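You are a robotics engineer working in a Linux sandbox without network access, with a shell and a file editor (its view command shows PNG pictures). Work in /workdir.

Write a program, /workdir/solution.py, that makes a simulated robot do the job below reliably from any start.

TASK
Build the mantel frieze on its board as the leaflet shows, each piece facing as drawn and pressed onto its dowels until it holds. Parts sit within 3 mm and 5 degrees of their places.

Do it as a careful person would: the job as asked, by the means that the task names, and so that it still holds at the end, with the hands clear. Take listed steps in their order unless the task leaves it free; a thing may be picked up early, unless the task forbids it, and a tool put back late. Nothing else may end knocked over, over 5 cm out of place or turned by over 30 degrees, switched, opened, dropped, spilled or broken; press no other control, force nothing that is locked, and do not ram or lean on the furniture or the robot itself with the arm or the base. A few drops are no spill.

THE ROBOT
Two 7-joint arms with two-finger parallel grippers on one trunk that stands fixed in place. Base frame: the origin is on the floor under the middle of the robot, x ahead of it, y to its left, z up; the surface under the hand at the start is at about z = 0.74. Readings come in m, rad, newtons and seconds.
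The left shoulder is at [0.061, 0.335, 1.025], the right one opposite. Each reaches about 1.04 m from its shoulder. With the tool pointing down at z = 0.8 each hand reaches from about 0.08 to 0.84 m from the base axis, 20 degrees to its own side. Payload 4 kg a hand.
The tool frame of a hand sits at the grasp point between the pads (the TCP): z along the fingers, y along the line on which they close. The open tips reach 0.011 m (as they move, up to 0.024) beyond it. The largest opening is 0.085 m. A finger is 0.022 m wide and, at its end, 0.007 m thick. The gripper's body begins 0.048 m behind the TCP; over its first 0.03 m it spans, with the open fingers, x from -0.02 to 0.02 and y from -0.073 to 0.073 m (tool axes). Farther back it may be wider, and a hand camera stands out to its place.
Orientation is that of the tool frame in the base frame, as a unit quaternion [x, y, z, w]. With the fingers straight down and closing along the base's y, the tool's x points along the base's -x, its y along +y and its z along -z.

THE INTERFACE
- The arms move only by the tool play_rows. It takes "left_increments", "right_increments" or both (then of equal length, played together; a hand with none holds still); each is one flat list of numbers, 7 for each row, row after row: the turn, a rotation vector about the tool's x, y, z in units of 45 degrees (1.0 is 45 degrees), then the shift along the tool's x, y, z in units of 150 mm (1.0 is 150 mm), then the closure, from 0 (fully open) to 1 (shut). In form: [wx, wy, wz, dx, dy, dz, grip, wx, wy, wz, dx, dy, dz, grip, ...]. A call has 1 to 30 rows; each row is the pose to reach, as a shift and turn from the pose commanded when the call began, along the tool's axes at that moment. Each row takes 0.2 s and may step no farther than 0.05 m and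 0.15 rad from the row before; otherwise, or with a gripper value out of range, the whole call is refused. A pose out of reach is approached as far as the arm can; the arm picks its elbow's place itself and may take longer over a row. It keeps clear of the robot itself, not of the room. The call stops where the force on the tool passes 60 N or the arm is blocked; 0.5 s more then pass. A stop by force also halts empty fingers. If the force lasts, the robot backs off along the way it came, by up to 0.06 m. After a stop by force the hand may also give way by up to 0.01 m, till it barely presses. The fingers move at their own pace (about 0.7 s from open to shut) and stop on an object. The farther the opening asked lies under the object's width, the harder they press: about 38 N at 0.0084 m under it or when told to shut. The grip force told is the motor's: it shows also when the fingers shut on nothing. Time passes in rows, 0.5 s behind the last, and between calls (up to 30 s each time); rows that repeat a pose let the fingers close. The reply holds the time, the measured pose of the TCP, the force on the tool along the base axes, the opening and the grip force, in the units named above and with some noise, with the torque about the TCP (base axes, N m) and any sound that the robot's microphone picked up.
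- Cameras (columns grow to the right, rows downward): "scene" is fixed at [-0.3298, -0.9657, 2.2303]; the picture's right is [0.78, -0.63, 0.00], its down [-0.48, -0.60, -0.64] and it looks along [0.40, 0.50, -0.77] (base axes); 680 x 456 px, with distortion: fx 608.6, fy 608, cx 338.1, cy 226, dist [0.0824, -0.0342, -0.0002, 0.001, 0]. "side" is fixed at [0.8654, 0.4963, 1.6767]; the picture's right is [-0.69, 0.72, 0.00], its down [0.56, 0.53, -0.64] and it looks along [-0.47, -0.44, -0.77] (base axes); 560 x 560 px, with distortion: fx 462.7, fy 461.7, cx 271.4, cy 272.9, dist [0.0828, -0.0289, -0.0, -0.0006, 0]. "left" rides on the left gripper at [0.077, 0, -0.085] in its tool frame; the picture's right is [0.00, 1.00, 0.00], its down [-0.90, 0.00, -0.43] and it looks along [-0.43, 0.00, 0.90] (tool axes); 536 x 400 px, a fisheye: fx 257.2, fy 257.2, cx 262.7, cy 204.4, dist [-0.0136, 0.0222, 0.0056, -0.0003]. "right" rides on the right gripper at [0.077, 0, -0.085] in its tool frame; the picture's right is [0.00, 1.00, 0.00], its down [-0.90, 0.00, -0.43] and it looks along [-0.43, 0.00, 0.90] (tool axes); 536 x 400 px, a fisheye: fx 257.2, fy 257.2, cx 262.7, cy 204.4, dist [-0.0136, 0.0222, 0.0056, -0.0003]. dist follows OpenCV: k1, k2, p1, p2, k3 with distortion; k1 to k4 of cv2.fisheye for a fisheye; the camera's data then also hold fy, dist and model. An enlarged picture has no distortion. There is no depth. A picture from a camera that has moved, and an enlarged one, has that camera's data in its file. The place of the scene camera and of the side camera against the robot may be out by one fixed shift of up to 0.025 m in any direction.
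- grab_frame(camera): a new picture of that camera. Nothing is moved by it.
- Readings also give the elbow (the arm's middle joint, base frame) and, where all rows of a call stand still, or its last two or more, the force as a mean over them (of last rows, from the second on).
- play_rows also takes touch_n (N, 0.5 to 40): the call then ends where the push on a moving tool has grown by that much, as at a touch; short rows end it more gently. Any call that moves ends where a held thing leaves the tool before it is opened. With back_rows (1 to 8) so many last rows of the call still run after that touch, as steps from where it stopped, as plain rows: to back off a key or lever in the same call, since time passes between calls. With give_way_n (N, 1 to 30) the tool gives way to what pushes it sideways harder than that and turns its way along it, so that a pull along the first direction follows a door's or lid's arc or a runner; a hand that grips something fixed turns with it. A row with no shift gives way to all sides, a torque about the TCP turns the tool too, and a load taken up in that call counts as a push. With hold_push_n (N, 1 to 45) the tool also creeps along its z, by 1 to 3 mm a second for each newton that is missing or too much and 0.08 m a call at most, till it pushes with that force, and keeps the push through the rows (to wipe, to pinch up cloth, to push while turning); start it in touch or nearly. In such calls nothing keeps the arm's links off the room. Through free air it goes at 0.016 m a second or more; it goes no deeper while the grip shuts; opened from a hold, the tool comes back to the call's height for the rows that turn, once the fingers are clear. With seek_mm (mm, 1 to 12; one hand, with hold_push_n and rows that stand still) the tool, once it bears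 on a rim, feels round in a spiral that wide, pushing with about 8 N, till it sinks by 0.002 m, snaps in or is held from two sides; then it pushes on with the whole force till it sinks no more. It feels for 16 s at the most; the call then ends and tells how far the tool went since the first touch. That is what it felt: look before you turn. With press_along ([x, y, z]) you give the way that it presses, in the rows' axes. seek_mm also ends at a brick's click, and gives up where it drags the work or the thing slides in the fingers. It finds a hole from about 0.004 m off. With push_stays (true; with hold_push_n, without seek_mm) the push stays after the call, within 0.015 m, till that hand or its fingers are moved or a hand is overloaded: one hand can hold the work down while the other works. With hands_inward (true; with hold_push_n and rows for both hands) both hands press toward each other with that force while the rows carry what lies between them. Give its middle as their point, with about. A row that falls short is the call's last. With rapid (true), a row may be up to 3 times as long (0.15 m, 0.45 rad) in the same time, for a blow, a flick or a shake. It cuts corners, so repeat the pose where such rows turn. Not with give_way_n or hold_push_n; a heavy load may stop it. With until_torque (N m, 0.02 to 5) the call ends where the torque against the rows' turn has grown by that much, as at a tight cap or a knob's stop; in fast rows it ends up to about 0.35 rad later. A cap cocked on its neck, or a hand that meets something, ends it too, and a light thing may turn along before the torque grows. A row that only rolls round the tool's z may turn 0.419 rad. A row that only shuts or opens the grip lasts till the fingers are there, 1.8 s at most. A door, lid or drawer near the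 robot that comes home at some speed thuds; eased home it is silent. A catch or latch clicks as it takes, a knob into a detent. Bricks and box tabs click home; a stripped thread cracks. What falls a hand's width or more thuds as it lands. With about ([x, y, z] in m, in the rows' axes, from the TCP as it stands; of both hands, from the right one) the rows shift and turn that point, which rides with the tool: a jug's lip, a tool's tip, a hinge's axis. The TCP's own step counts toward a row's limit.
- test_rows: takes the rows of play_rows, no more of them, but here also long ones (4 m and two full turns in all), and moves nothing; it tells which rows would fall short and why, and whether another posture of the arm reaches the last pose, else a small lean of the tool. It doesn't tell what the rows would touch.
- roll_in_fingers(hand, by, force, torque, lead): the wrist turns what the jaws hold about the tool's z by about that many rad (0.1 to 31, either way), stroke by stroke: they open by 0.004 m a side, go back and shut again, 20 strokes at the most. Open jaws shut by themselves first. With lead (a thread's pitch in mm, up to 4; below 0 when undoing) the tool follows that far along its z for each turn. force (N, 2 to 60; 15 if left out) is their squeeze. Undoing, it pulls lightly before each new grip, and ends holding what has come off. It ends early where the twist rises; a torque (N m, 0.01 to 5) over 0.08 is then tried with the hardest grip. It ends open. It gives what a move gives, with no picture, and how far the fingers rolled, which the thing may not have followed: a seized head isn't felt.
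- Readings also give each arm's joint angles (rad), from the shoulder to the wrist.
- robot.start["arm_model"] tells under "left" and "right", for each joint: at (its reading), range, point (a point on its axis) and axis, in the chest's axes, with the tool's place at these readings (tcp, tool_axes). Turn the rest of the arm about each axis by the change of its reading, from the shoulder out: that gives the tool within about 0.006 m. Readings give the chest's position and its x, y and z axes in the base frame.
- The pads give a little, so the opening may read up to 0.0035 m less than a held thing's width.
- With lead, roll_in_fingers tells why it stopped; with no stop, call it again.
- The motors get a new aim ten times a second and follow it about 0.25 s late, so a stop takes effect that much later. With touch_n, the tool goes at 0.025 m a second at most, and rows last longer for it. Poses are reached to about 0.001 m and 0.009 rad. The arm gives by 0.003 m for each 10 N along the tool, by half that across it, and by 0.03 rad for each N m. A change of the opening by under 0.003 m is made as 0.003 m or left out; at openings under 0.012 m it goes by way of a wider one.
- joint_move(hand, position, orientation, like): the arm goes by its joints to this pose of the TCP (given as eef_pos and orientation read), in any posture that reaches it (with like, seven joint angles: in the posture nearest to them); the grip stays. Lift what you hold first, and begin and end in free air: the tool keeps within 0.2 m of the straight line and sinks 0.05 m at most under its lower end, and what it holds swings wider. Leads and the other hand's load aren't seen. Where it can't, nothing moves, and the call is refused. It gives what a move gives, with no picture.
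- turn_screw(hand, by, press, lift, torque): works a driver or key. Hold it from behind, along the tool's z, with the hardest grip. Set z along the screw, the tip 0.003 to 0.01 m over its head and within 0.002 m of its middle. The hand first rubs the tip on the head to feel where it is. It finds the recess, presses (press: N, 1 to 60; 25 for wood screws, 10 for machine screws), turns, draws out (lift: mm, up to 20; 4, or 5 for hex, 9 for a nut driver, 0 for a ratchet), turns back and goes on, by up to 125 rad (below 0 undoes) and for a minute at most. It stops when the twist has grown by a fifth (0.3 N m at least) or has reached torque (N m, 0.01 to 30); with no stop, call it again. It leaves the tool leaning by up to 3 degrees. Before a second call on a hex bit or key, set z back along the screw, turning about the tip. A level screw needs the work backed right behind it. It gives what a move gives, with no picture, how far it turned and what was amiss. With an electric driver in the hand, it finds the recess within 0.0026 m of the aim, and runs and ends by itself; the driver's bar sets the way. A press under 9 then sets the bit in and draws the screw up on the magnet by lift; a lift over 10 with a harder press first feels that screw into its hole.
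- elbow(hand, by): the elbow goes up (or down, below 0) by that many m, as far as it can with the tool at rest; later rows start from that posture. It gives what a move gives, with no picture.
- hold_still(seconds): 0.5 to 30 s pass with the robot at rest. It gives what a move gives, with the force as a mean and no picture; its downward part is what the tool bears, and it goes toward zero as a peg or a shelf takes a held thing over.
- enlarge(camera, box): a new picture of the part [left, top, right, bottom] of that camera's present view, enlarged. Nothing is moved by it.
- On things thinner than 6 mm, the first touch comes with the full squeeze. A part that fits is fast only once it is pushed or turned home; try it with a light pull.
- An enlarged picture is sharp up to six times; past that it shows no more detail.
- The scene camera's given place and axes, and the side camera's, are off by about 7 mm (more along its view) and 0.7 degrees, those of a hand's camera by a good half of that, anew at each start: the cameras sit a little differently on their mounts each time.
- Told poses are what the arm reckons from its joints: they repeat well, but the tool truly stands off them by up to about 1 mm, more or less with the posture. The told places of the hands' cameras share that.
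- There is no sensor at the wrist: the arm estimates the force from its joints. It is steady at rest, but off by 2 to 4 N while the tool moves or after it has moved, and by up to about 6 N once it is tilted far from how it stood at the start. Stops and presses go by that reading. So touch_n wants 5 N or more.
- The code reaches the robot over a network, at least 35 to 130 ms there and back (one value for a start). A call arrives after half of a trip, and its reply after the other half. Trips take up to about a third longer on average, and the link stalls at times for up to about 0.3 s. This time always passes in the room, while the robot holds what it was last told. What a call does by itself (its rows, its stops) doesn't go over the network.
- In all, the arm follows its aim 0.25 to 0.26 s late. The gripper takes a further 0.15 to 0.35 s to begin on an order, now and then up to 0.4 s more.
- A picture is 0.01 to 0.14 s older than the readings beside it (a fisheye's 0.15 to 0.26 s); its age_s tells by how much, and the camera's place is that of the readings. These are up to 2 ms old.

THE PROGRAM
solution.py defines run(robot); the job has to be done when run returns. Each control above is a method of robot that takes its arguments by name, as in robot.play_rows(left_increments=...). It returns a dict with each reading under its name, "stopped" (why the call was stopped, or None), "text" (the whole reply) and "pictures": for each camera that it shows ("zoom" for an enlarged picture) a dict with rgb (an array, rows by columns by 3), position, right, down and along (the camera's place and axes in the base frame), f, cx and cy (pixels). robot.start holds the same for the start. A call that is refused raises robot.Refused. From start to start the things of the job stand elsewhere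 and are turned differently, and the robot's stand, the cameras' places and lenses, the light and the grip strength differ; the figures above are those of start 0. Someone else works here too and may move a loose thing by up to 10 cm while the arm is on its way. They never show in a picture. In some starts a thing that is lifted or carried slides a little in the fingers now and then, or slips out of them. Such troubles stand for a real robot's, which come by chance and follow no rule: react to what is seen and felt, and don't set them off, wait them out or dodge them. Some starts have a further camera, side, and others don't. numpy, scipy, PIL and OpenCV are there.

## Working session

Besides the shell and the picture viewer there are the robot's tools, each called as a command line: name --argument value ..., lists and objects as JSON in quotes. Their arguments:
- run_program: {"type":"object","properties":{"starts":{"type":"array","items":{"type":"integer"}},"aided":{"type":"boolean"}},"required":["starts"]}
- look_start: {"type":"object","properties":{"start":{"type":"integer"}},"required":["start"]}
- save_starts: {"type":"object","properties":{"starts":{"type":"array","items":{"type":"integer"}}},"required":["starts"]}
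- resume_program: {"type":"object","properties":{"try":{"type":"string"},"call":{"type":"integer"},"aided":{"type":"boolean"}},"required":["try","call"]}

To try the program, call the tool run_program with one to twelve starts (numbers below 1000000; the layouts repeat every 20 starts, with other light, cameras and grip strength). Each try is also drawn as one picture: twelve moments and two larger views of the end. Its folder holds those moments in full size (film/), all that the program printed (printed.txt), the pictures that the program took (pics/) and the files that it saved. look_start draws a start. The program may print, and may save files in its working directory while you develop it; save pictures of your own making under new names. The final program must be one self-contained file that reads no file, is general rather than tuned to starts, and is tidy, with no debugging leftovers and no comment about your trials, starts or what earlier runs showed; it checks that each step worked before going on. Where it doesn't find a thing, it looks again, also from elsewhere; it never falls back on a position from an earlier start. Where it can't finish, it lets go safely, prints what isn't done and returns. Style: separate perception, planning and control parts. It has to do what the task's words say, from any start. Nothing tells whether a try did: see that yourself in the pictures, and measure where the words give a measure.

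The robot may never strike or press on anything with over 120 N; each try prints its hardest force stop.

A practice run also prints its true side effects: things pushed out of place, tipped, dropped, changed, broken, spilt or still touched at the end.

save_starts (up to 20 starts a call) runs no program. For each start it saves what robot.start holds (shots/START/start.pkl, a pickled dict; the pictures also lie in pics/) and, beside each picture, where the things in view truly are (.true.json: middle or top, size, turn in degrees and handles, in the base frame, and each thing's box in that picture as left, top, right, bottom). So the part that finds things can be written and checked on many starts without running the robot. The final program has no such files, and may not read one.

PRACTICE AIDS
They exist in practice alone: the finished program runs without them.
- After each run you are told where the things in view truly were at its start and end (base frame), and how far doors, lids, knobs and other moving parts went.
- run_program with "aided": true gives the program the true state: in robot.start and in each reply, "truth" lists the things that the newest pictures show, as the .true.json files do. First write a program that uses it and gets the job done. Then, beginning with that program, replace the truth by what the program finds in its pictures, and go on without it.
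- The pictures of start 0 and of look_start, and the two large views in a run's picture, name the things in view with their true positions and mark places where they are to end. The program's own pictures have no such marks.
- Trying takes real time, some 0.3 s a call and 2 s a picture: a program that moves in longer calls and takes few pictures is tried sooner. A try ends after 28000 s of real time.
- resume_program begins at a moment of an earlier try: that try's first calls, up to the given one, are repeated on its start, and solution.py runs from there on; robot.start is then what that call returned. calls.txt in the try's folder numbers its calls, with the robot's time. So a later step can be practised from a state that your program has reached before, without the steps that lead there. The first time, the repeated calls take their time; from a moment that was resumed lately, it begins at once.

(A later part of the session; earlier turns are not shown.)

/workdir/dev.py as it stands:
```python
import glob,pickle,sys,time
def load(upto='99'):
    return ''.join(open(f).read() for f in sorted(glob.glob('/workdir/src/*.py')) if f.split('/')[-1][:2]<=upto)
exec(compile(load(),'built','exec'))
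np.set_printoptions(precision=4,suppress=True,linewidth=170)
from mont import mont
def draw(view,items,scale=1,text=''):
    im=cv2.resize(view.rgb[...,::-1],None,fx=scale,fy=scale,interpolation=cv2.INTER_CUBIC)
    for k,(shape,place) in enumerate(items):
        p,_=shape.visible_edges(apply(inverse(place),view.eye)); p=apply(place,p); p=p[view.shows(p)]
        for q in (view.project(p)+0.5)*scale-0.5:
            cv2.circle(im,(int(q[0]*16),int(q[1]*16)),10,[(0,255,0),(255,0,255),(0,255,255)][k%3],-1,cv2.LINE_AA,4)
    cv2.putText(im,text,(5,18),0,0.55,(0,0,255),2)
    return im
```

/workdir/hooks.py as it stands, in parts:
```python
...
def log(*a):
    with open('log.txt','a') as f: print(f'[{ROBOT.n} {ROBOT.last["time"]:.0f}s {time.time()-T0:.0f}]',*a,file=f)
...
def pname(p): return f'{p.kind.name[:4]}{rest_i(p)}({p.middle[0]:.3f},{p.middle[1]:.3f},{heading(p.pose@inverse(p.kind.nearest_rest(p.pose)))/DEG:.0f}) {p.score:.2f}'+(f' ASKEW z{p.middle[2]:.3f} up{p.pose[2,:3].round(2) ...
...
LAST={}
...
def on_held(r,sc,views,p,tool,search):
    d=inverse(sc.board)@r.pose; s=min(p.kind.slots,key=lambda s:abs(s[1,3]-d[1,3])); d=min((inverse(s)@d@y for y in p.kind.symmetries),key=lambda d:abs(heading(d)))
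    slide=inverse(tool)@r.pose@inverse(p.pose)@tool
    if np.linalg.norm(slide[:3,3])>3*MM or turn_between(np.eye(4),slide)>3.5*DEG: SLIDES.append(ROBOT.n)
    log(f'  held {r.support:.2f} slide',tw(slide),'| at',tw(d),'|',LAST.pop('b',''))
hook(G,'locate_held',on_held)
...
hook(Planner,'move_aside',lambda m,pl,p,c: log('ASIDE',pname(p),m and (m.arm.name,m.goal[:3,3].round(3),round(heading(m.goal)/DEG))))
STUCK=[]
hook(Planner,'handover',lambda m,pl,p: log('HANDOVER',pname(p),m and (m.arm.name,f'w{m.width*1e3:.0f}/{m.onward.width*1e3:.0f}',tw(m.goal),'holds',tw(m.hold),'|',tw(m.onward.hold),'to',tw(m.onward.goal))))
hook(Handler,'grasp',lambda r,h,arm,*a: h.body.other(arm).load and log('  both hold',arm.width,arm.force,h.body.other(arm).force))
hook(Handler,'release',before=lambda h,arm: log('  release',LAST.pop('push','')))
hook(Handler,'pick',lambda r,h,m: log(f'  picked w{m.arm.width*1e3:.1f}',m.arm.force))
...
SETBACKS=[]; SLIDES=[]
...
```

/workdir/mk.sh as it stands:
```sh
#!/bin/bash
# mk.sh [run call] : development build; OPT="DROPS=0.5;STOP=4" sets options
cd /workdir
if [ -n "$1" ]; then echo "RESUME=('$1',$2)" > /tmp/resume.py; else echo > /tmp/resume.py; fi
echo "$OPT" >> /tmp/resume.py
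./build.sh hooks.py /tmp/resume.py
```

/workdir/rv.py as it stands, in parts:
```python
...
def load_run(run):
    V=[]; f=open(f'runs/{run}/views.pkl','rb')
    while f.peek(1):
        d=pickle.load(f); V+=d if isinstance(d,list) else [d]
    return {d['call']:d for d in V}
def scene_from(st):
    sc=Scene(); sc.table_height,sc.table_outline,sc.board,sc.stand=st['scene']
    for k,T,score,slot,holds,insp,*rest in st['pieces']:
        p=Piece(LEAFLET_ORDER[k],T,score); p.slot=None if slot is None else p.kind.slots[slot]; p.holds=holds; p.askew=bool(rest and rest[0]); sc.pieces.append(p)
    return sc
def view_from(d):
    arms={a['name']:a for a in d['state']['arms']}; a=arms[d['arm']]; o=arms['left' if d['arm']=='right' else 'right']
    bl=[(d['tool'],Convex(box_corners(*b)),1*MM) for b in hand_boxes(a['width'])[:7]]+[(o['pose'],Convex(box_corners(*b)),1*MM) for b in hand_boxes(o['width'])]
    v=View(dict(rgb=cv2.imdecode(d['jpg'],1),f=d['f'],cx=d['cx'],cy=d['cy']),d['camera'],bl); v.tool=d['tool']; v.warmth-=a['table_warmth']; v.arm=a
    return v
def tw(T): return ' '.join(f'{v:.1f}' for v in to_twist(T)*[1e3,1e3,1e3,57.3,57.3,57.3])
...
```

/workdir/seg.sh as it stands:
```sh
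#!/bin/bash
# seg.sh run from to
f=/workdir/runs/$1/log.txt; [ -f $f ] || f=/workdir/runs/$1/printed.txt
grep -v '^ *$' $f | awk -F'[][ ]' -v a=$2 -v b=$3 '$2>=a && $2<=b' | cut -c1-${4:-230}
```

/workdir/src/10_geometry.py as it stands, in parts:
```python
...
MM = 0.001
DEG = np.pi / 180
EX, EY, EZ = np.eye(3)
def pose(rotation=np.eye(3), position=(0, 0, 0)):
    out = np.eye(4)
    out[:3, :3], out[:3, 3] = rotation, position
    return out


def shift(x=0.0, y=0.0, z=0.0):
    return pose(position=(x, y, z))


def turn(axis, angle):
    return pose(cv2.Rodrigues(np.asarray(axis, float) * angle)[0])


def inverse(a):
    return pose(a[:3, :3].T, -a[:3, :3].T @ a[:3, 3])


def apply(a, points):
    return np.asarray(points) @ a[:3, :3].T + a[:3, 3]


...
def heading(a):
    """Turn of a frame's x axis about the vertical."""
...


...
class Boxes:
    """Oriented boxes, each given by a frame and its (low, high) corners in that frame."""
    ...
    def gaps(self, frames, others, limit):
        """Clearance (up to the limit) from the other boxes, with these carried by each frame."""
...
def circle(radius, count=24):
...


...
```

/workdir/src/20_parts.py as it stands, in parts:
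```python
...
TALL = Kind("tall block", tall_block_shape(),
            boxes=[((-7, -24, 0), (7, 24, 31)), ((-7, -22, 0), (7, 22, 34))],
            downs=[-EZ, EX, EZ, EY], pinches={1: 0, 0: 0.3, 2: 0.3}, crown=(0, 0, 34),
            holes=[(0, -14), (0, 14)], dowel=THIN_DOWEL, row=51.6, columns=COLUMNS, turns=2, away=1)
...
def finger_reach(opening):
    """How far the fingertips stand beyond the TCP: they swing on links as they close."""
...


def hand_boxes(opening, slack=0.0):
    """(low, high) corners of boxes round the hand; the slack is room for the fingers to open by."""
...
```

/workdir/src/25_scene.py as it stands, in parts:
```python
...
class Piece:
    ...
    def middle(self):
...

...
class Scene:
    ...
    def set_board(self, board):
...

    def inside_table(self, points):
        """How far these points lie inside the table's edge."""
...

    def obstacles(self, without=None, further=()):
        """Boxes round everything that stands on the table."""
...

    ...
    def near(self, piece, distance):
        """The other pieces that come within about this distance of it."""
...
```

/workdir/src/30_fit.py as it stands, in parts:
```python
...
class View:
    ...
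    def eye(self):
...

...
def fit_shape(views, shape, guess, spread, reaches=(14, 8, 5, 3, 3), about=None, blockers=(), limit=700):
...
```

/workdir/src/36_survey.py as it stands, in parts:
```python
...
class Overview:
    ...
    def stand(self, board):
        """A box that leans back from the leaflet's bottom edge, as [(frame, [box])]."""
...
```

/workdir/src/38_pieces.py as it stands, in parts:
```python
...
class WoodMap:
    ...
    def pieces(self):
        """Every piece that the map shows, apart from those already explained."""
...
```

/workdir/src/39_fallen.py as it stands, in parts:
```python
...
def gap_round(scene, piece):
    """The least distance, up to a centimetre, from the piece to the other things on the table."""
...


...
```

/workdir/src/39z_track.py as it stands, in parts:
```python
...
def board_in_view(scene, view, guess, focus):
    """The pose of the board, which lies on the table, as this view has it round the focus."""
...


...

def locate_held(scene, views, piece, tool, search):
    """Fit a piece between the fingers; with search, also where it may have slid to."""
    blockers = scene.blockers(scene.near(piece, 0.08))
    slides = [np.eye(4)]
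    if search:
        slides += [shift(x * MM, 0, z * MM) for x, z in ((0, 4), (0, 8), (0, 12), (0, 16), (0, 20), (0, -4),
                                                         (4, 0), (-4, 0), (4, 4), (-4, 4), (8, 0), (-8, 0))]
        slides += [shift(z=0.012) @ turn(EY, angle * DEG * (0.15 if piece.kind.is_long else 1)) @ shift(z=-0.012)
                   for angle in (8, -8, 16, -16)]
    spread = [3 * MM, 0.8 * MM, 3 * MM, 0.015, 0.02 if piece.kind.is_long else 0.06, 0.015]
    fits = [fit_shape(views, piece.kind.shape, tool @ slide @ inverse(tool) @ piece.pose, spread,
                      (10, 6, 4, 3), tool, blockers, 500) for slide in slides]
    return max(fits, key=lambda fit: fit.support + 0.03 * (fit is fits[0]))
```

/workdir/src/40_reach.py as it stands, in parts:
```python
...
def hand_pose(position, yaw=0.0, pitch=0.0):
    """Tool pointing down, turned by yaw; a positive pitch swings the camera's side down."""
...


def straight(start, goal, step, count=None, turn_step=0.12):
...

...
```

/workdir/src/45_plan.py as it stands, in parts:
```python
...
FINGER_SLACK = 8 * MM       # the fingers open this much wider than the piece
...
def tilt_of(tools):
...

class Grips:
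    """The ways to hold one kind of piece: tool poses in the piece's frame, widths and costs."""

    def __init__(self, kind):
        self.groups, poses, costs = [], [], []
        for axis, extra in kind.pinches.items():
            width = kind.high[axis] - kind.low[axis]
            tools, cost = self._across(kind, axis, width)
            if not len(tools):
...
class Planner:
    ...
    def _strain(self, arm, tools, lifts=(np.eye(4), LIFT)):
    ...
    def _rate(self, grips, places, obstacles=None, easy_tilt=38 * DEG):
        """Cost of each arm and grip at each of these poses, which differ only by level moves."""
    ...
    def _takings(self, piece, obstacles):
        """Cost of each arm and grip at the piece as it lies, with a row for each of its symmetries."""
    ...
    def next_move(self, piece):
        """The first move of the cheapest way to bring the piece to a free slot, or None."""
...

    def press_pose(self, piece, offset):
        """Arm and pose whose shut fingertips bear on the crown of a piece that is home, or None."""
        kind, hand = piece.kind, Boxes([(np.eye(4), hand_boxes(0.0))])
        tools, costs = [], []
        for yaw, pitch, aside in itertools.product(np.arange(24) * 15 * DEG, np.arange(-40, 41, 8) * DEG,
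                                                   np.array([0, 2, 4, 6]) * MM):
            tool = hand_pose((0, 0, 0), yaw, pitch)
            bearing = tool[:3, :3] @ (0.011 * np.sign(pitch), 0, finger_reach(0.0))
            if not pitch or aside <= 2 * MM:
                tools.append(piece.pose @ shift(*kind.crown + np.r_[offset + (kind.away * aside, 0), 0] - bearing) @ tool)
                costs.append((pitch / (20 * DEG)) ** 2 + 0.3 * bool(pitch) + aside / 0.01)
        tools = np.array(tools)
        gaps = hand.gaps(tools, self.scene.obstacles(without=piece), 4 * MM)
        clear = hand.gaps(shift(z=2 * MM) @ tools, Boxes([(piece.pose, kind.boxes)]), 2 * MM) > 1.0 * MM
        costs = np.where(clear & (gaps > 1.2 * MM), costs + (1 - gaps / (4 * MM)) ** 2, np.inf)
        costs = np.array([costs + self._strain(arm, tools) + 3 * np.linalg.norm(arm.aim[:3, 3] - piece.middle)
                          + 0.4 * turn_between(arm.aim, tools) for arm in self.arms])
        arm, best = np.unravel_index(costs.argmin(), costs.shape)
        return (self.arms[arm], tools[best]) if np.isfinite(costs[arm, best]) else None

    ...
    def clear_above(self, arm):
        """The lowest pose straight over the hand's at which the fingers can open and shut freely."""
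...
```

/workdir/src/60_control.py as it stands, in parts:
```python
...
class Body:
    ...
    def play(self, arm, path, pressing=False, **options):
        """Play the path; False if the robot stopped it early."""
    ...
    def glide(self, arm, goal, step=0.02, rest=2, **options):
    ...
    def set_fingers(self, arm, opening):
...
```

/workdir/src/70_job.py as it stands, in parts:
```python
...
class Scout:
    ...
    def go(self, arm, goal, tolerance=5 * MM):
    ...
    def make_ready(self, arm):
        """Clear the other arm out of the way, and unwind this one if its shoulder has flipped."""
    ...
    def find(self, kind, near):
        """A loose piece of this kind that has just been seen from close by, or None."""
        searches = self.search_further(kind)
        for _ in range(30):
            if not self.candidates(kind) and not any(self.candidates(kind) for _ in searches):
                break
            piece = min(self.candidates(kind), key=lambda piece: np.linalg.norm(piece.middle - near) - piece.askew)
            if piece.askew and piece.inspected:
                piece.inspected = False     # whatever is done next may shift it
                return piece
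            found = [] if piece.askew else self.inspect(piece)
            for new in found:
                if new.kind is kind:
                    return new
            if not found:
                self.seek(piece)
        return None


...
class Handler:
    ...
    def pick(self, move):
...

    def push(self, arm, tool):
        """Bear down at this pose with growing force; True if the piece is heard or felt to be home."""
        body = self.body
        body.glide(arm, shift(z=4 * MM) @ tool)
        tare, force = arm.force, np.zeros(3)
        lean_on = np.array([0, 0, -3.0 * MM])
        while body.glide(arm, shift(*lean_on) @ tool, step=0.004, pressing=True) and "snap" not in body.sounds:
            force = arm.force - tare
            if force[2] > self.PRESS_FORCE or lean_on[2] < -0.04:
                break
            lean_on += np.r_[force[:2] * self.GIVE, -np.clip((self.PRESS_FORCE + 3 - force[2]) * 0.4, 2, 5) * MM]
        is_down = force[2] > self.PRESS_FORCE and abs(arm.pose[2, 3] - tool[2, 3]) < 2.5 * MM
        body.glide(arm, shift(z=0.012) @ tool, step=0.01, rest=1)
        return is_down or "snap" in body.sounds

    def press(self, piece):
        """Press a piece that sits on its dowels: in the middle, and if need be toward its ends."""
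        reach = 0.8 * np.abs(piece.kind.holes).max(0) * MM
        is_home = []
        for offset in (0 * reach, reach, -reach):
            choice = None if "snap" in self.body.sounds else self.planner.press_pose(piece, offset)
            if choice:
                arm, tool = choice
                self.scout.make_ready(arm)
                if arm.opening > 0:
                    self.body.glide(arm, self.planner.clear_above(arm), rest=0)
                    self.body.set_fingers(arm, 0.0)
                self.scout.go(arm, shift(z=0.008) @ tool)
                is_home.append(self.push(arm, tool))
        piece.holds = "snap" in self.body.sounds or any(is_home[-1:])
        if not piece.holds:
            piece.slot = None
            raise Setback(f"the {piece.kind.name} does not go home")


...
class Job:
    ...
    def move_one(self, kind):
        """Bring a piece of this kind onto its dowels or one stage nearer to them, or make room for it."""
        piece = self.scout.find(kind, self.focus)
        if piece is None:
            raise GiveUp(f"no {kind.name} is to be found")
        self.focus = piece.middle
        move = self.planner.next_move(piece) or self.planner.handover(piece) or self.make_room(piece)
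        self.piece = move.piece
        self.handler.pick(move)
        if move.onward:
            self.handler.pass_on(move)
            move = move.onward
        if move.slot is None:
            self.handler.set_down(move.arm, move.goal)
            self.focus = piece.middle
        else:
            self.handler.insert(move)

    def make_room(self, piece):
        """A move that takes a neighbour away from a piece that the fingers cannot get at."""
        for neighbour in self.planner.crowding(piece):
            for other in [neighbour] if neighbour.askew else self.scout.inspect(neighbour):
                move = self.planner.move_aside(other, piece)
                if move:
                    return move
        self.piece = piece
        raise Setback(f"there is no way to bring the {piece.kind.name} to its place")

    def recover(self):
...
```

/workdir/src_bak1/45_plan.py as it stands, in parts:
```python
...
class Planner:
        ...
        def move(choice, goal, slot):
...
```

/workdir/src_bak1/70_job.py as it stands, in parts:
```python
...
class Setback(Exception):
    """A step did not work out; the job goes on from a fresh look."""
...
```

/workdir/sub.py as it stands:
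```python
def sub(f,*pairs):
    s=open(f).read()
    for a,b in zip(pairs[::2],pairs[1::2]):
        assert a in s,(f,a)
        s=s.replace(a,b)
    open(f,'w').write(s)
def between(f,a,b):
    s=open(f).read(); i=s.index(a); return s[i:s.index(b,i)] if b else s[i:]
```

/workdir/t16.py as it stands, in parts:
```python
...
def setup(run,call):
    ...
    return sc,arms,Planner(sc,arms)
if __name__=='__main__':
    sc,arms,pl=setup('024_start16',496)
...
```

```bash
cd /workdir; cat > ed1.py <<'EOF'
from sub import *
sub('src/39z_track.py',between('src/39z_track.py','def locate_held',None),'''def locate_held(scene, views, piece, tool, search):
    """Fit a piece that lies flush between the pads; with search, also where it may have slid to."""
    def about_pads(axis, angle):
        return shift(z=0.012) @ turn(axis, angle) @ shift(z=-0.012)

    held, is_long = inverse(tool) @ piece.pose, piece.kind.is_long
    pinched = held[:3, np.abs(held[1, :3]).argmax()]
    held = about_pads(EX, -np.arctan(pinched[2] / pinched[1])) @ held
    slides = [np.eye(4)]
    if search:
        slides += [shift(x * MM, 0, z * MM) for x, z in ((0, 4), (0, 8), (0, 12), (0, 16), (0, 20), (0, -4),
                                                         (4, 0), (-4, 0), (4, 4), (-4, 4), (8, 0), (-8, 0))]
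        slides += [about_pads(EY, angle * DEG * (0.15 if is_long else 1)) for angle in (8, -8, 16, -16)]
    spread = [3 * MM, 0.8 * MM, 3 * MM, *((0.002, 0.02) if is_long else (0.01, 0.06)), 0.015]
    blockers = scene.blockers(scene.near(piece, 0.08))
    fits = [fit_shape(views, piece.kind.shape, tool @ slide @ held, spread, (10, 6, 4, 3), tool, blockers, 500)
            for slide in slides]
    return max(fits, key=lambda fit: fit.support + 0.03 * (fit is fits[0]))


''')
EOF
python3 ed1.py; cat > t31.py <<'EOF'
from rv import *
def replay(run,pairs,R=None):
  R=R or load_run(run); hold=None
  for n,(c1,c2) in enumerate(pairs):
    d=R[c1]; v=view_from(d); o=view_from(R[c2]); sc=scene_from(d['state']); p=sc.pieces[[i for i in d['load'] if i is not None][0]]
    if hold is not None: p.pose=v.tool@inverse(hold)
    sc.set_board(board_in_view(sc,v,v.arm['board'],p.middle))
    end = p.middle + p.pose[:3, 1] * 0.19 * np.sign(p.pose[1, 1] * o.arm['side'])
    o.camera = sc.board @ inverse(board_in_view(sc, o, o.arm['board'], end)) @ o.camera
    r=locate_held(sc,[v,o],p,v.tool,n==0); hold=inverse(r.pose)@v.tool
    d=inverse(sc.board)@r.pose; d=min((inverse(p.kind.slots[0])@d@y for y in p.kind.symmetries),key=lambda d:abs(heading(d)))
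    print(c2,f'{r.support:.2f} slide',tw(inverse(v.tool)@r.pose@inverse(p.pose)@v.tool),'at',tw(d))
if __name__=='__main__':
  replay('028_start34',[(305,306),(309,310),(312,313),(315,316),(321,322),(393,394),(397,398),(400,401),(403,404),(406,407)][:5])
  replay('028_start34',[(393,394),(397,398),(400,401),(403,404),(406,407)])
EOF
python3 t31.py; cat > t33.py <<'EOF'
from t16 import *
sc,arms,pl=setup('028_start34',743)
p=[p for p in sc.loose if p.kind is TALL][0]; print(tw(p.pose),'stand',tw(sc.stand[0][0]),sc.stand[0][1])
g=pl.grips[TALL]; ob=sc.obstacles(p)
free=pl._rate(g,[p.pose@s for s in TALL.symmetries][:1]).reshape(2,-1); tk=pl._takings(p,ob).min(0).reshape(2,-1)
print(np.isfinite(free).sum(1),np.isfinite(tk).sum(1),gap_round(sc,p))
print(apply(inverse(sc.stand[0][0]@turn(EY,-28*DEG)),apply(p.pose,TALL.hull.corners)).round(3))
for gi in np.flatnonzero(np.isfinite(free).any(0))[::3]:
    T=p.pose@g.poses[gi]; hb=hand_boxes(g.widths[gi],FINGER_SLACK)
    gp=[round(Boxes([(np.eye(4),hb[i:i+1])]).gaps(T[None],Boxes(sc.stand),0.03)[0]*1e3) for i in range(len(hb))]
    if min(gp)>-25: print(f'w{g.widths[gi]*1e3:.0f}',T[:3,2].round(2),T[:3,0].round(1),f'{g.costs[gi]:.1f}',free[:,gi],gp)
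EOF
python3 t33.py
```

```text
306 0.58 slide -0.3 -0.2 0.4 0.2 -0.1 0.6 at -1.0 -1.5 31.2 0.0 0.2 -0.8
310 0.62 slide -1.5 0.0 -1.5 -0.0 -0.2 -0.0 at -2.3 -5.3 13.2 -1.9 -2.7 -0.7
313 0.58 slide 0.1 -0.1 -0.5 0.0 0.2 0.1 at 1.1 -6.3 13.5 -2.0 -3.2 -0.3
316 0.58 slide 0.0 -0.0 0.5 0.0 -0.0 -0.0 at 1.0 -6.4 13.2 -2.2 -2.9 -0.7
322 0.59 slide -1.4 0.1 -1.4 0.0 1.9 0.0 at 0.5 -6.3 10.1 -0.3 -3.5 -0.8
394 0.55 slide -0.5 -0.1 -0.5 0.1 0.7 0.5 at -2.0 0.3 32.2 0.3 -0.1 -0.7
398 0.61 slide -1.0 -0.2 -0.5 -0.0 -0.2 0.1 at -2.3 -4.4 13.5 -1.4 -2.8 -0.2
401 0.59 slide -0.9 -0.0 -0.2 0.0 0.0 -0.1 at 1.0 -7.8 12.9 -2.0 -3.4 -0.7
404 0.57 slide 0.7 0.1 0.2 -0.0 0.5 0.0 at 1.3 -0.3 9.6 -0.7 -1.4 -0.3
407 0.59 slide 0.1 -0.0 0.6 0.0 -0.1 -0.0 at 0.2 -0.1 9.2 -0.5 -0.8 -0.3
828.7 -260.5 746.4 76.3 64.5 -76.3 stand 772.0 -32.0 739.4 0.2 28.0 -1.0 [array([[-0.008, -0.212,  0.   ],
       [ 0.3  ,  0.212,  0.33 ]])]
[  0 118] [0 0] 0.01
[[ 0.037 -0.224  0.014]
 [ 0.084 -0.231  0.014]
 [ 0.08  -0.262  0.014]
 [ 0.076 -0.264  0.014]
 [ 0.035 -0.258  0.014]
 [ 0.032 -0.255  0.014]
 [ 0.037 -0.224  0.   ]
 [ 0.084 -0.231  0.   ]
 [ 0.08  -0.262  0.   ]
 [ 0.076 -0.264  0.   ]
 [ 0.035 -0.258  0.   ]
 [ 0.032 -0.255  0.   ]]
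w34 [ 0.49 -0.08 -0.87] [-0.9  0.1 -0.5] 5.3 [   inf 1.0829] [-1, 30, -10, 30, -24, 30, 2, 30, 23, 30, 30, 30]
```

```bash
cd /workdir; cat > ed1.py <<'EOF'
from sub import *
sub('src/45_plan.py','''class Grips:''','''def fingertips_on(point, yaw, pitch):
    """The tool's pose when its shut fingertips bear on this point of a level face."""
    tool = hand_pose((0, 0, 0), yaw, pitch)
    return shift(*point - tool[:3, :3] @ (0.011 * np.sign(pitch), 0, finger_reach(0.0))) @ tool


class Grips:''','''            tool = hand_pose((0, 0, 0), yaw, pitch)
            bearing = tool[:3, :3] @ (0.011 * np.sign(pitch), 0, finger_reach(0.0))
            if not pitch or aside <= 2 * MM:
                tools.append(piece.pose @ shift(*kind.crown + np.r_[offset + (kind.away * aside, 0), 0] - bearing) @ tool)
''','''            if not pitch or aside <= 2 * MM:
                tools.append(piece.pose @ fingertips_on(kind.crown + np.r_[offset, 0] + kind.away * aside * EX, yaw, pitch))
''','''    def press_pose(''','''    def _slides(self, piece, obstacles, height):
        """Level ways, with their costs, along which a piece that is held down at this height can be slid
        without tipping over or meeting anything; each way is an array of shifts."""
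        kind, body = piece.kind, Boxes([(np.eye(4), piece.kind.boxes)])
        for direction in np.c_[circle(1, 24), np.zeros(24)] @ turn(EZ, heading(self.scene.board))[:3, :3].T:
            footing = ((kind.high - kind.low) / 2 / (np.abs(direction @ piece.pose[:3, :3]) + 1e-6)).min()
            way = np.array([shift(*direction * length) for length in np.arange(11) * 0.01])
            gaps = body.gaps(way @ piece.pose, obstacles, 0.04)
            inside = np.array([self.scene.inside_table(apply(step @ piece.pose, kind.hull.corners)).min() for step in way])
            free = (gaps > min(gaps[0], 5 * MM) - 0.3 * MM) & (inside > min(inside[0], 0.015) - 0.3 * MM)
            for end in (3, 6, 10):
                if footing > 0.6 * height and free[:end + 1].all():
                    gripping = self._takings(Piece(kind, way[end] @ piece.pose), obstacles).min()
                    yield min(gripping, 10) + 0.1 * end - gaps[end] / 0.02, way[:end + 1]

    def drag(self, piece):
        """Arm, pose and shift of shut fingertips that slide a piece to where it is easier to grip, or None."""
        obstacles, hand = self.scene.obstacles(without=piece), Boxes([(np.eye(4), hand_boxes(0.0))])
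        top = np.r_[piece.middle[:2], apply(piece.pose, piece.kind.hull.corners)[:, 2].max()]
        tools = np.array([fingertips_on(top, yaw * DEG, pitch * DEG)
                          for yaw in range(0, 360, 15) for pitch in range(-50, 51, 10)])
        for _, way in sorted(self._slides(piece, obstacles, top[2] - self.scene.table_height), key=lambda slide: slide[0]):
            room = np.min([hand.gaps(step @ shift(z=-3 * MM) @ tools, obstacles, 0.01) for step in way], 0)
            costs = np.array([self._strain(arm, tools) + self._strain(arm, way[-1] @ tools) for arm in self.arms])
            costs += np.where(room > 2 * MM, (tilt_of(tools) / (25 * DEG)) ** 2 - room / 0.01, np.inf)
            arm, best = np.unravel_index(costs.argmin(), costs.shape)
            if np.isfinite(costs[arm, best]):
                return self.arms[arm], tools[best], way[-1]
        return None

    def press_pose(''')
sub('src/70_job.py','''    def push(self, arm, tool):''','''    def point_at(self, arm, tool):
        """Shut the fingers in free air, and bring them just over this pose."""
        self.scout.make_ready(arm)
        if arm.opening > 0:
            self.body.glide(arm, self.planner.clear_above(arm), rest=0)
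            self.body.set_fingers(arm, 0.0)
        self.scout.go(arm, shift(z=0.008) @ tool)

    def drag(self, piece):
        """Bear lightly on a piece that cannot be gripped where it lies, and slide it over the table."""
        choice = self.planner.drag(piece)
        if choice is None:
            raise Setback(f"there is no way to bring the {piece.kind.name} to its place")
        arm, tool, way = choice
        self.point_at(arm, tool)
        self.body.glide(arm, shift(z=-0.008) @ tool, step=0.004, touch_n=6)
        bearing = shift(z=-2.5 * MM) @ arm.pose
        self.body.play(arm, [bearing] * 2 + straight(bearing, way @ bearing, 0.006) + [way @ bearing], pressing=True)
        self.body.glide(arm, shift(z=self.HOVER) @ arm.aim, step=0.012)
        piece.pose = way @ piece.pose

    def push(self, arm, tool):''','''                arm, tool = choice
                self.scout.make_ready(arm)
                if arm.opening > 0:
                    self.body.glide(arm, self.planner.clear_above(arm), rest=0)
                    self.body.set_fingers(arm, 0.0)
                self.scout.go(arm, shift(z=0.008) @ tool)
                is_home.append(self.push(arm, tool))
''','''                self.point_at(*choice)
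                is_home.append(self.push(*choice))
''','''        self.piece = move.piece
        self.handler.pick(move)
''','''        self.piece = move.piece if move else piece
        if move is None:
            self.handler.drag(piece)
            return
        self.handler.pick(move)
''','''        self.piece = piece
        raise Setback(f"there is no way to bring the {piece.kind.name} to its place")
''','''        return None
''','''from a piece that the fingers cannot get at."""''','''from a piece that the fingers cannot get at, or None."""''')
sub('hooks.py',"STUCK=[]\n","STUCK=[]\nhook(Planner,'drag',lambda r,pl,p: (log('DRAG',pname(p),r and (r[0].name,tw(r[1]),tw(r[2]))),SETBACKS.append((ROBOT.n,'drag'))))\nhook(Handler,'drag',lambda r,h,p: log('  dragged',LAST.pop('push','')))\n")
EOF
python3 ed1.py; cat > t33.py <<'EOF'
from t16 import *
sc,arms,pl=setup('028_start34',743)
p=[p for p in sc.loose if p.kind is TALL][0]; t=time.time()
a,T,w=pl.drag(p); print(a.name,T[:3,3],T[:3,2],T[:3,0],w[:3,3],time.time()-t)
p.pose=w@p.pose; m=pl.next_move(p); print(m and (m.arm.name,m.width,m.goal[:3,3]))
EOF
python3 t33.py; ./mk.sh 028_start34 734
```

```text
right [ 0.8246 -0.2795  0.7799] [ 0.25   0.433 -0.866] [-0.433 -0.75  -0.5  ] [-0.03  -0.052  0.   ] 2.8830502033233643
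('right', np.float64(0.048), array([ 0.414 , -0.281 ,  0.7394]))
```

resume_program --try "028_start34" --call 734

```text
start 34: the program ran to its end; ended at 1590 s after 144 calls; force stops 0; side effects: none; picture: runs/029_start34/film.png
truly, at the start (base frame, m): grooved block middle [0.438, 0.385, 0.748], turned 138.0 degrees; grooved block middle [0.559, 0.31, 0.748], turned 55.0 degrees; grooved block middle [0.659, 0.352, 0.748], turned 177.0 degrees; grooved block middle [0.823, 0.257, 0.748], turned 116.0 degrees; round rosette middle [0.376, 0.502, 0.747], turned -74.0 degrees; round rosette middle [0.467, 0.257, 0.747], turned 161.0 degrees; round rosette middle [0.495, 0.491, 0.747], turned 42.0 degrees; dark flat band middle [0.366, 0.008, 0.751], turned -92.0 degrees; toothed strip middle [0.516, -0.332, 0.748], turned -13.0 degrees; toothed strip middle [0.541, -0.394, 0.748], turned -89.0 degrees; toothed strip middle [0.614, -0.291, 0.748], turned 104.0 degrees; toothed strip middle [0.656, -0.459, 0.748], turned -162.0 degrees; rounded moulding middle [0.407, -0.008, 0.753], turned -90.0 degrees; tall block middle [0.366, -0.409, 0.747], turned 21.0 degrees; tall block middle [0.826, -0.277, 0.747], turned -10.0 degrees; tall block middle [0.702, -0.322, 0.747], turned -78.0 degrees
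truly, at the end (base frame, m): grooved block middle [0.602, -0.18, 0.767], turned -90.0 degrees; grooved block middle [0.601, 0.18, 0.767], turned -90.0 degrees; grooved block middle [0.602, 0.06, 0.767], turned -90.0 degrees; grooved block middle [0.602, -0.06, 0.767], turned -90.0 degrees; round rosette middle [0.602, 0.0, 0.765], turned -73.0 degrees; round rosette middle [0.602, -0.12, 0.765], turned -166.0 degrees; round rosette middle [0.601, 0.12, 0.765], turned 73.0 degrees; dark flat band middle [0.559, 0.0, 0.769], turned -90.0 degrees; toothed strip middle [0.54, -0.06, 0.766], turned -90.0 degrees; toothed strip middle [0.54, -0.18, 0.766], turned -90.0 degrees; toothed strip middle [0.54, 0.06, 0.766], turned -90.0 degrees; toothed strip middle [0.54, 0.18, 0.766], turned -90.0 degrees; rounded moulding middle [0.645, 0.0, 0.771], turned -90.0 degrees; tall block middle [0.661, -0.18, 0.775], turned -90.0 degrees; tall block middle [0.661, 0.18, 0.775], turned 90.0 degrees; tall block middle [0.661, 0.06, 0.775], turned 90.0 degrees
658s END 18 hold; [(737, 'drag'), (747, 'drag'), (810, 'cornice is not where it was'), (823, 'cornice is not where it was')] slides [] stuck []
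```

```bash
cd /workdir && ls && wc -l src/* && ./seg.sh 029_start34 734 880 220 | head -150
```

```text
__pycache__
ba.py
ba2.py
build.sh
data
dev.py
dims.py
dims2.py
e1.py
e2.py
e3.py
e4.py
e5.py
e6.py
e7.py
e8.py
ed1.py
hooks.py
hv.py
mk.sh
mont.py
pics
pr.sh
runs
rv.py
seg.sh
shots
sol_021.py
solution.py
src
src_bak1
st.py
start0
sub.py
sv.py
t1.py
t10.py
t11.py
t12.py
t13.py
t14.py
t15.py
t16.py
t17.py
t18.py
t19.py
t2.py
t20.py
t21.py
t22.py
t23.py
t24.py
t25.py
t26.py
t27.py
t28.py
t29.py
t3.py
t30.py
t31.py
t32.py
t33.py
t4.py
t5.py
t6.py
t7.py
t8.py
t9.py
top.py
v
xl2.py
xl3.py
xlib.py
    10 src/00_head.py
   196 src/10_geometry.py
   207 src/20_parts.py
    90 src/25_scene.py
   137 src/30_fit.py
    76 src/32_board.py
    26 src/34_calibrate.py
   108 src/36_survey.py
   168 src/38_pieces.py
   182 src/39_fallen.py
   107 src/39z_track.py
   105 src/40_reach.py
   416 src/45_plan.py
   125 src/60_control.py
   591 src/70_job.py
  2544 total
[734 1287s 492] == checkpoint tall block
[737 1296s 497] refresh [0, 0, 0, 0, 0, 1, 1] tall1(0.826,-0.277,-100) 0.12
[737 1296s 498] HANDOVER tall1(0.826,-0.277,-100) 0.12 None
[737 1296s 501] DRAG tall1(0.826,-0.277,-100) 0.12 ('right', '824.7 -279.3 779.9 -76.4 132.3 20.5', '-30.0 -52.0 0.0 0.0 0.0 0.0')
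[742 1313s 506]    ! stopped in row 5 (right hand): touch None
[744 1318s 508]   dragged  777.4:0,1,4
[744 1318s 508] == checkpoint tall block
[747 1324s 511] refresh [0, 0, 0, 0, 0, 1, 1] tall1(0.810,-0.307,-100) 0.15
[747 1324s 512] HANDOVER tall1(0.810,-0.307,-100) 0.15 None
[747 1324s 518] DRAG tall1(0.810,-0.307,-100) 0.15 ('right', '811.4 -306.2 779.9 -41.5 155.1 7.3', '-60.0 0.0 0.0 0.0 0.0 0.0')
[750 1339s 522]    ! stopped in row 5 (right hand): touch None
[752 1343s 524]   dragged  779.8:2,1,6
[752 1343s 524] == checkpoint tall block
[755 1349s 527] refresh [0, 0, 0, 0, 0, 1, 1] tall1(0.771,-0.308,-101) 0.12
[755 1349s 530] MOVE tall block right w48 tilt 40/50 to [ 0.414 -0.281  0.739] stage q [0.223 1.059 0.133]
[757 1357s 533] track True 0.94 -0.3 0.1 -0.5 0.0 0.1 0.0
[761 1364s 535]   picked w48.1 [-0.4 -0.3  2.4]
[764 1372s 541]   held 0.99 slide 0.8 -0.1 -0.2 -0.1 0.3 0.0 | at -246.6 -100.7 17.3 0.4 0.4 -90.0 | 
[766 1375s 543]   release 
[768 1378s 544] == checkpoint tall block
[770 1381s 546] refresh [0, 0, 0, 0, 0, 1, 1] tall0(0.415,-0.281,90) 0.11
[770 1381s 546] MOVE tall block left w48 tilt 10/10 to [0.661 0.18  0.758] slot q [-0.614  0.283  0.225]
[775 1396s 552] track True 0.88 1.1 2.2 1.1 0.0 -0.0 -0.0
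[779 1403s 554]   picked w48.1 [-0.8  0.  -1.4]
[782 1408s 558]   held 0.89 slide 0.4 0.3 0.2 -0.3 -0.1 0.1 | at 2.5 -1.5 47.0 -0.3 0.4 -0.6 |  B -0.2 0.1 0.0 0.1 0.0 0.1
[785 1412s 561]   held 0.90 slide 0.0 0.0 0.0 0.3 0.1 0.2 | at 2.7 0.6 10.0 0.2 -0.5 0.0 |  B -0.1 0.1 0.1 0.0 0.1 0.2
[788 1416s 564]   slide   788.3:-1,-0,2
[789 1416s 565]   held 0.90 slide 0.0 0.0 -0.0 0.1 -0.1 -0.0 | at -0.1 -0.1 1.5 0.1 0.1 0.0 |  B -0.3 0.0 -0.1 -0.0 0.1 0.2
[789 1416s 565]   release 
[798 1428s 571]    ! None snap
[799 1429s 571]   push True left tilt 0 z0 816.3  818.6:-2,0,6 818.5:-4,1,13 817.2:-5,1,18
[799 1429s 571] == checkpoint cornice
[804 1441s 577] refresh [0, 0, 0, 0, 0, 0, 1] corn0(0.466,-0.004,1) 1.66
[806 1447s 581] profile corn0(0.466,-0.004,1) 1.66 share 1.00
[806 1447s 581] MOVE cornice left w30 tilt 8/8 to [0.685 0.    0.758] slot q [-0.852  0.291 -0.086]
[810 1459s 585] track False 0.35 0.2 0.0 -0.7 0.0 -0.1 0.2
[810 1459s 585] SETBACK the cornice is not where it was
[815 1474s 591] refresh [0, 0, 0, 0, 0, 0, 1] corn0(0.468,-0.005,1) 1.60
[815 1474s 591] == checkpoint cornice
[817 1478s 594] refresh [0, 0, 0, 0, 0, 0, 1] corn0(0.467,-0.005,1) 1.77
[819 1484s 597] profile corn0(0.467,-0.005,1) 1.77 share 1.00
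[819 1484s 597] MOVE cornice left w30 tilt 8/8 to [0.685 0.    0.758] slot q [-0.897  0.293 -0.136]
[823 1496s 601] track False 0.35 -0.0 0.0 -0.5 0.0 -0.1 0.3
[823 1496s 601] SETBACK the cornice is not where it was
[828 1509s 607] refresh [0, 0, 0, 0, 0, 0, 1] corn0(0.467,-0.004,1) 1.61
[828 1509s 607] == checkpoint cornice
[830 1512s 610] refresh [0, 0, 0, 0, 0, 0, 1] corn0(0.467,-0.005,1) 1.82
[832 1518s 613] profile corn0(0.467,-0.005,1) 1.82 share 1.00
[832 1518s 613] MOVE cornice left w30 tilt 8/8 to [0.685 0.    0.758] slot q [-0.888  0.29  -0.131]
[836 1529s 617] track True 0.42 1.2 0.0 0.4 -0.0 0.0 -0.3
[840 1535s 619]   picked w30.0 [-1.   0.2 -4.4]
[845 1544s 628]   held 0.66 slide -1.3 0.3 0.1 -0.0 -0.0 -0.3 | at 2.6 -0.9 47.0 -0.0 0.2 0.5 |  B 1.0 -0.3 0.4 0.0 0.1 0.1 B 1.1 0.1 0.5 -0.0 0.1 0.0
[849 1550s 633]   held 0.63 slide 0.2 0.0 0.2 0.0 -0.2 0.0 | at 2.9 -0.3 10.1 -0.0 0.2 0.0 |  B 0.8 -0.3 0.5 0.0 0.1 0.1 B 0.6 0.3 0.4 -0.0 0.1 0.1
[852 1552s 636]   held 0.65 slide 0.1 -0.0 -0.2 0.2 -0.1 -0.0 | at -0.7 0.6 9.9 -0.1 0.2 -0.0 |  B 0.7 -0.2 0.6 0.0 0.1 0.1 B 0.9 0.1 0.6 -0.1 0.0 0.1
[855 1555s 639]   held 0.67 slide 0.1 0.0 0.2 0.1 -0.0 -0.0 | at 0.4 -0.0 10.5 -0.2 -0.2 0.0 |  B 1.0 -0.4 0.6 0.0 0.1 0.1 B 0.6 0.3 0.3 -0.0 0.1 0.1
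[858 1557s 642]   held 0.67 slide -0.0 -0.0 0.1 0.1 -0.0 -0.0 | at 0.1 -0.9 10.8 -0.2 -0.2 -0.0 |  B 0.6 -0.2 0.2 0.1 0.1 0.1 B 0.5 0.4 0.3 -0.0 0.1 0.1
[860 1560s 643]   slide   812.1:-2,0,-1
[862 1560s 646]   held 0.67 slide 0.3 0.1 -0.2 0.4 -0.6 0.1 | at -0.1 0.1 1.1 -0.1 0.1 -0.0 |  B 0.8 -0.2 0.6 -0.0 0.1 0.1 B 0.7 0.4 0.4 -0.0 0.1 0.1
[862 1560s 646]   release 
[875 1581s 655]    ! None snap
[876 1583s 655]   push True left tilt 16 z0 837.3  838.8:-1,0,3 838.7:-3,1,8 838.6:-5,3,14 838.2:-6,3,19 837.7:-6,4,24
```

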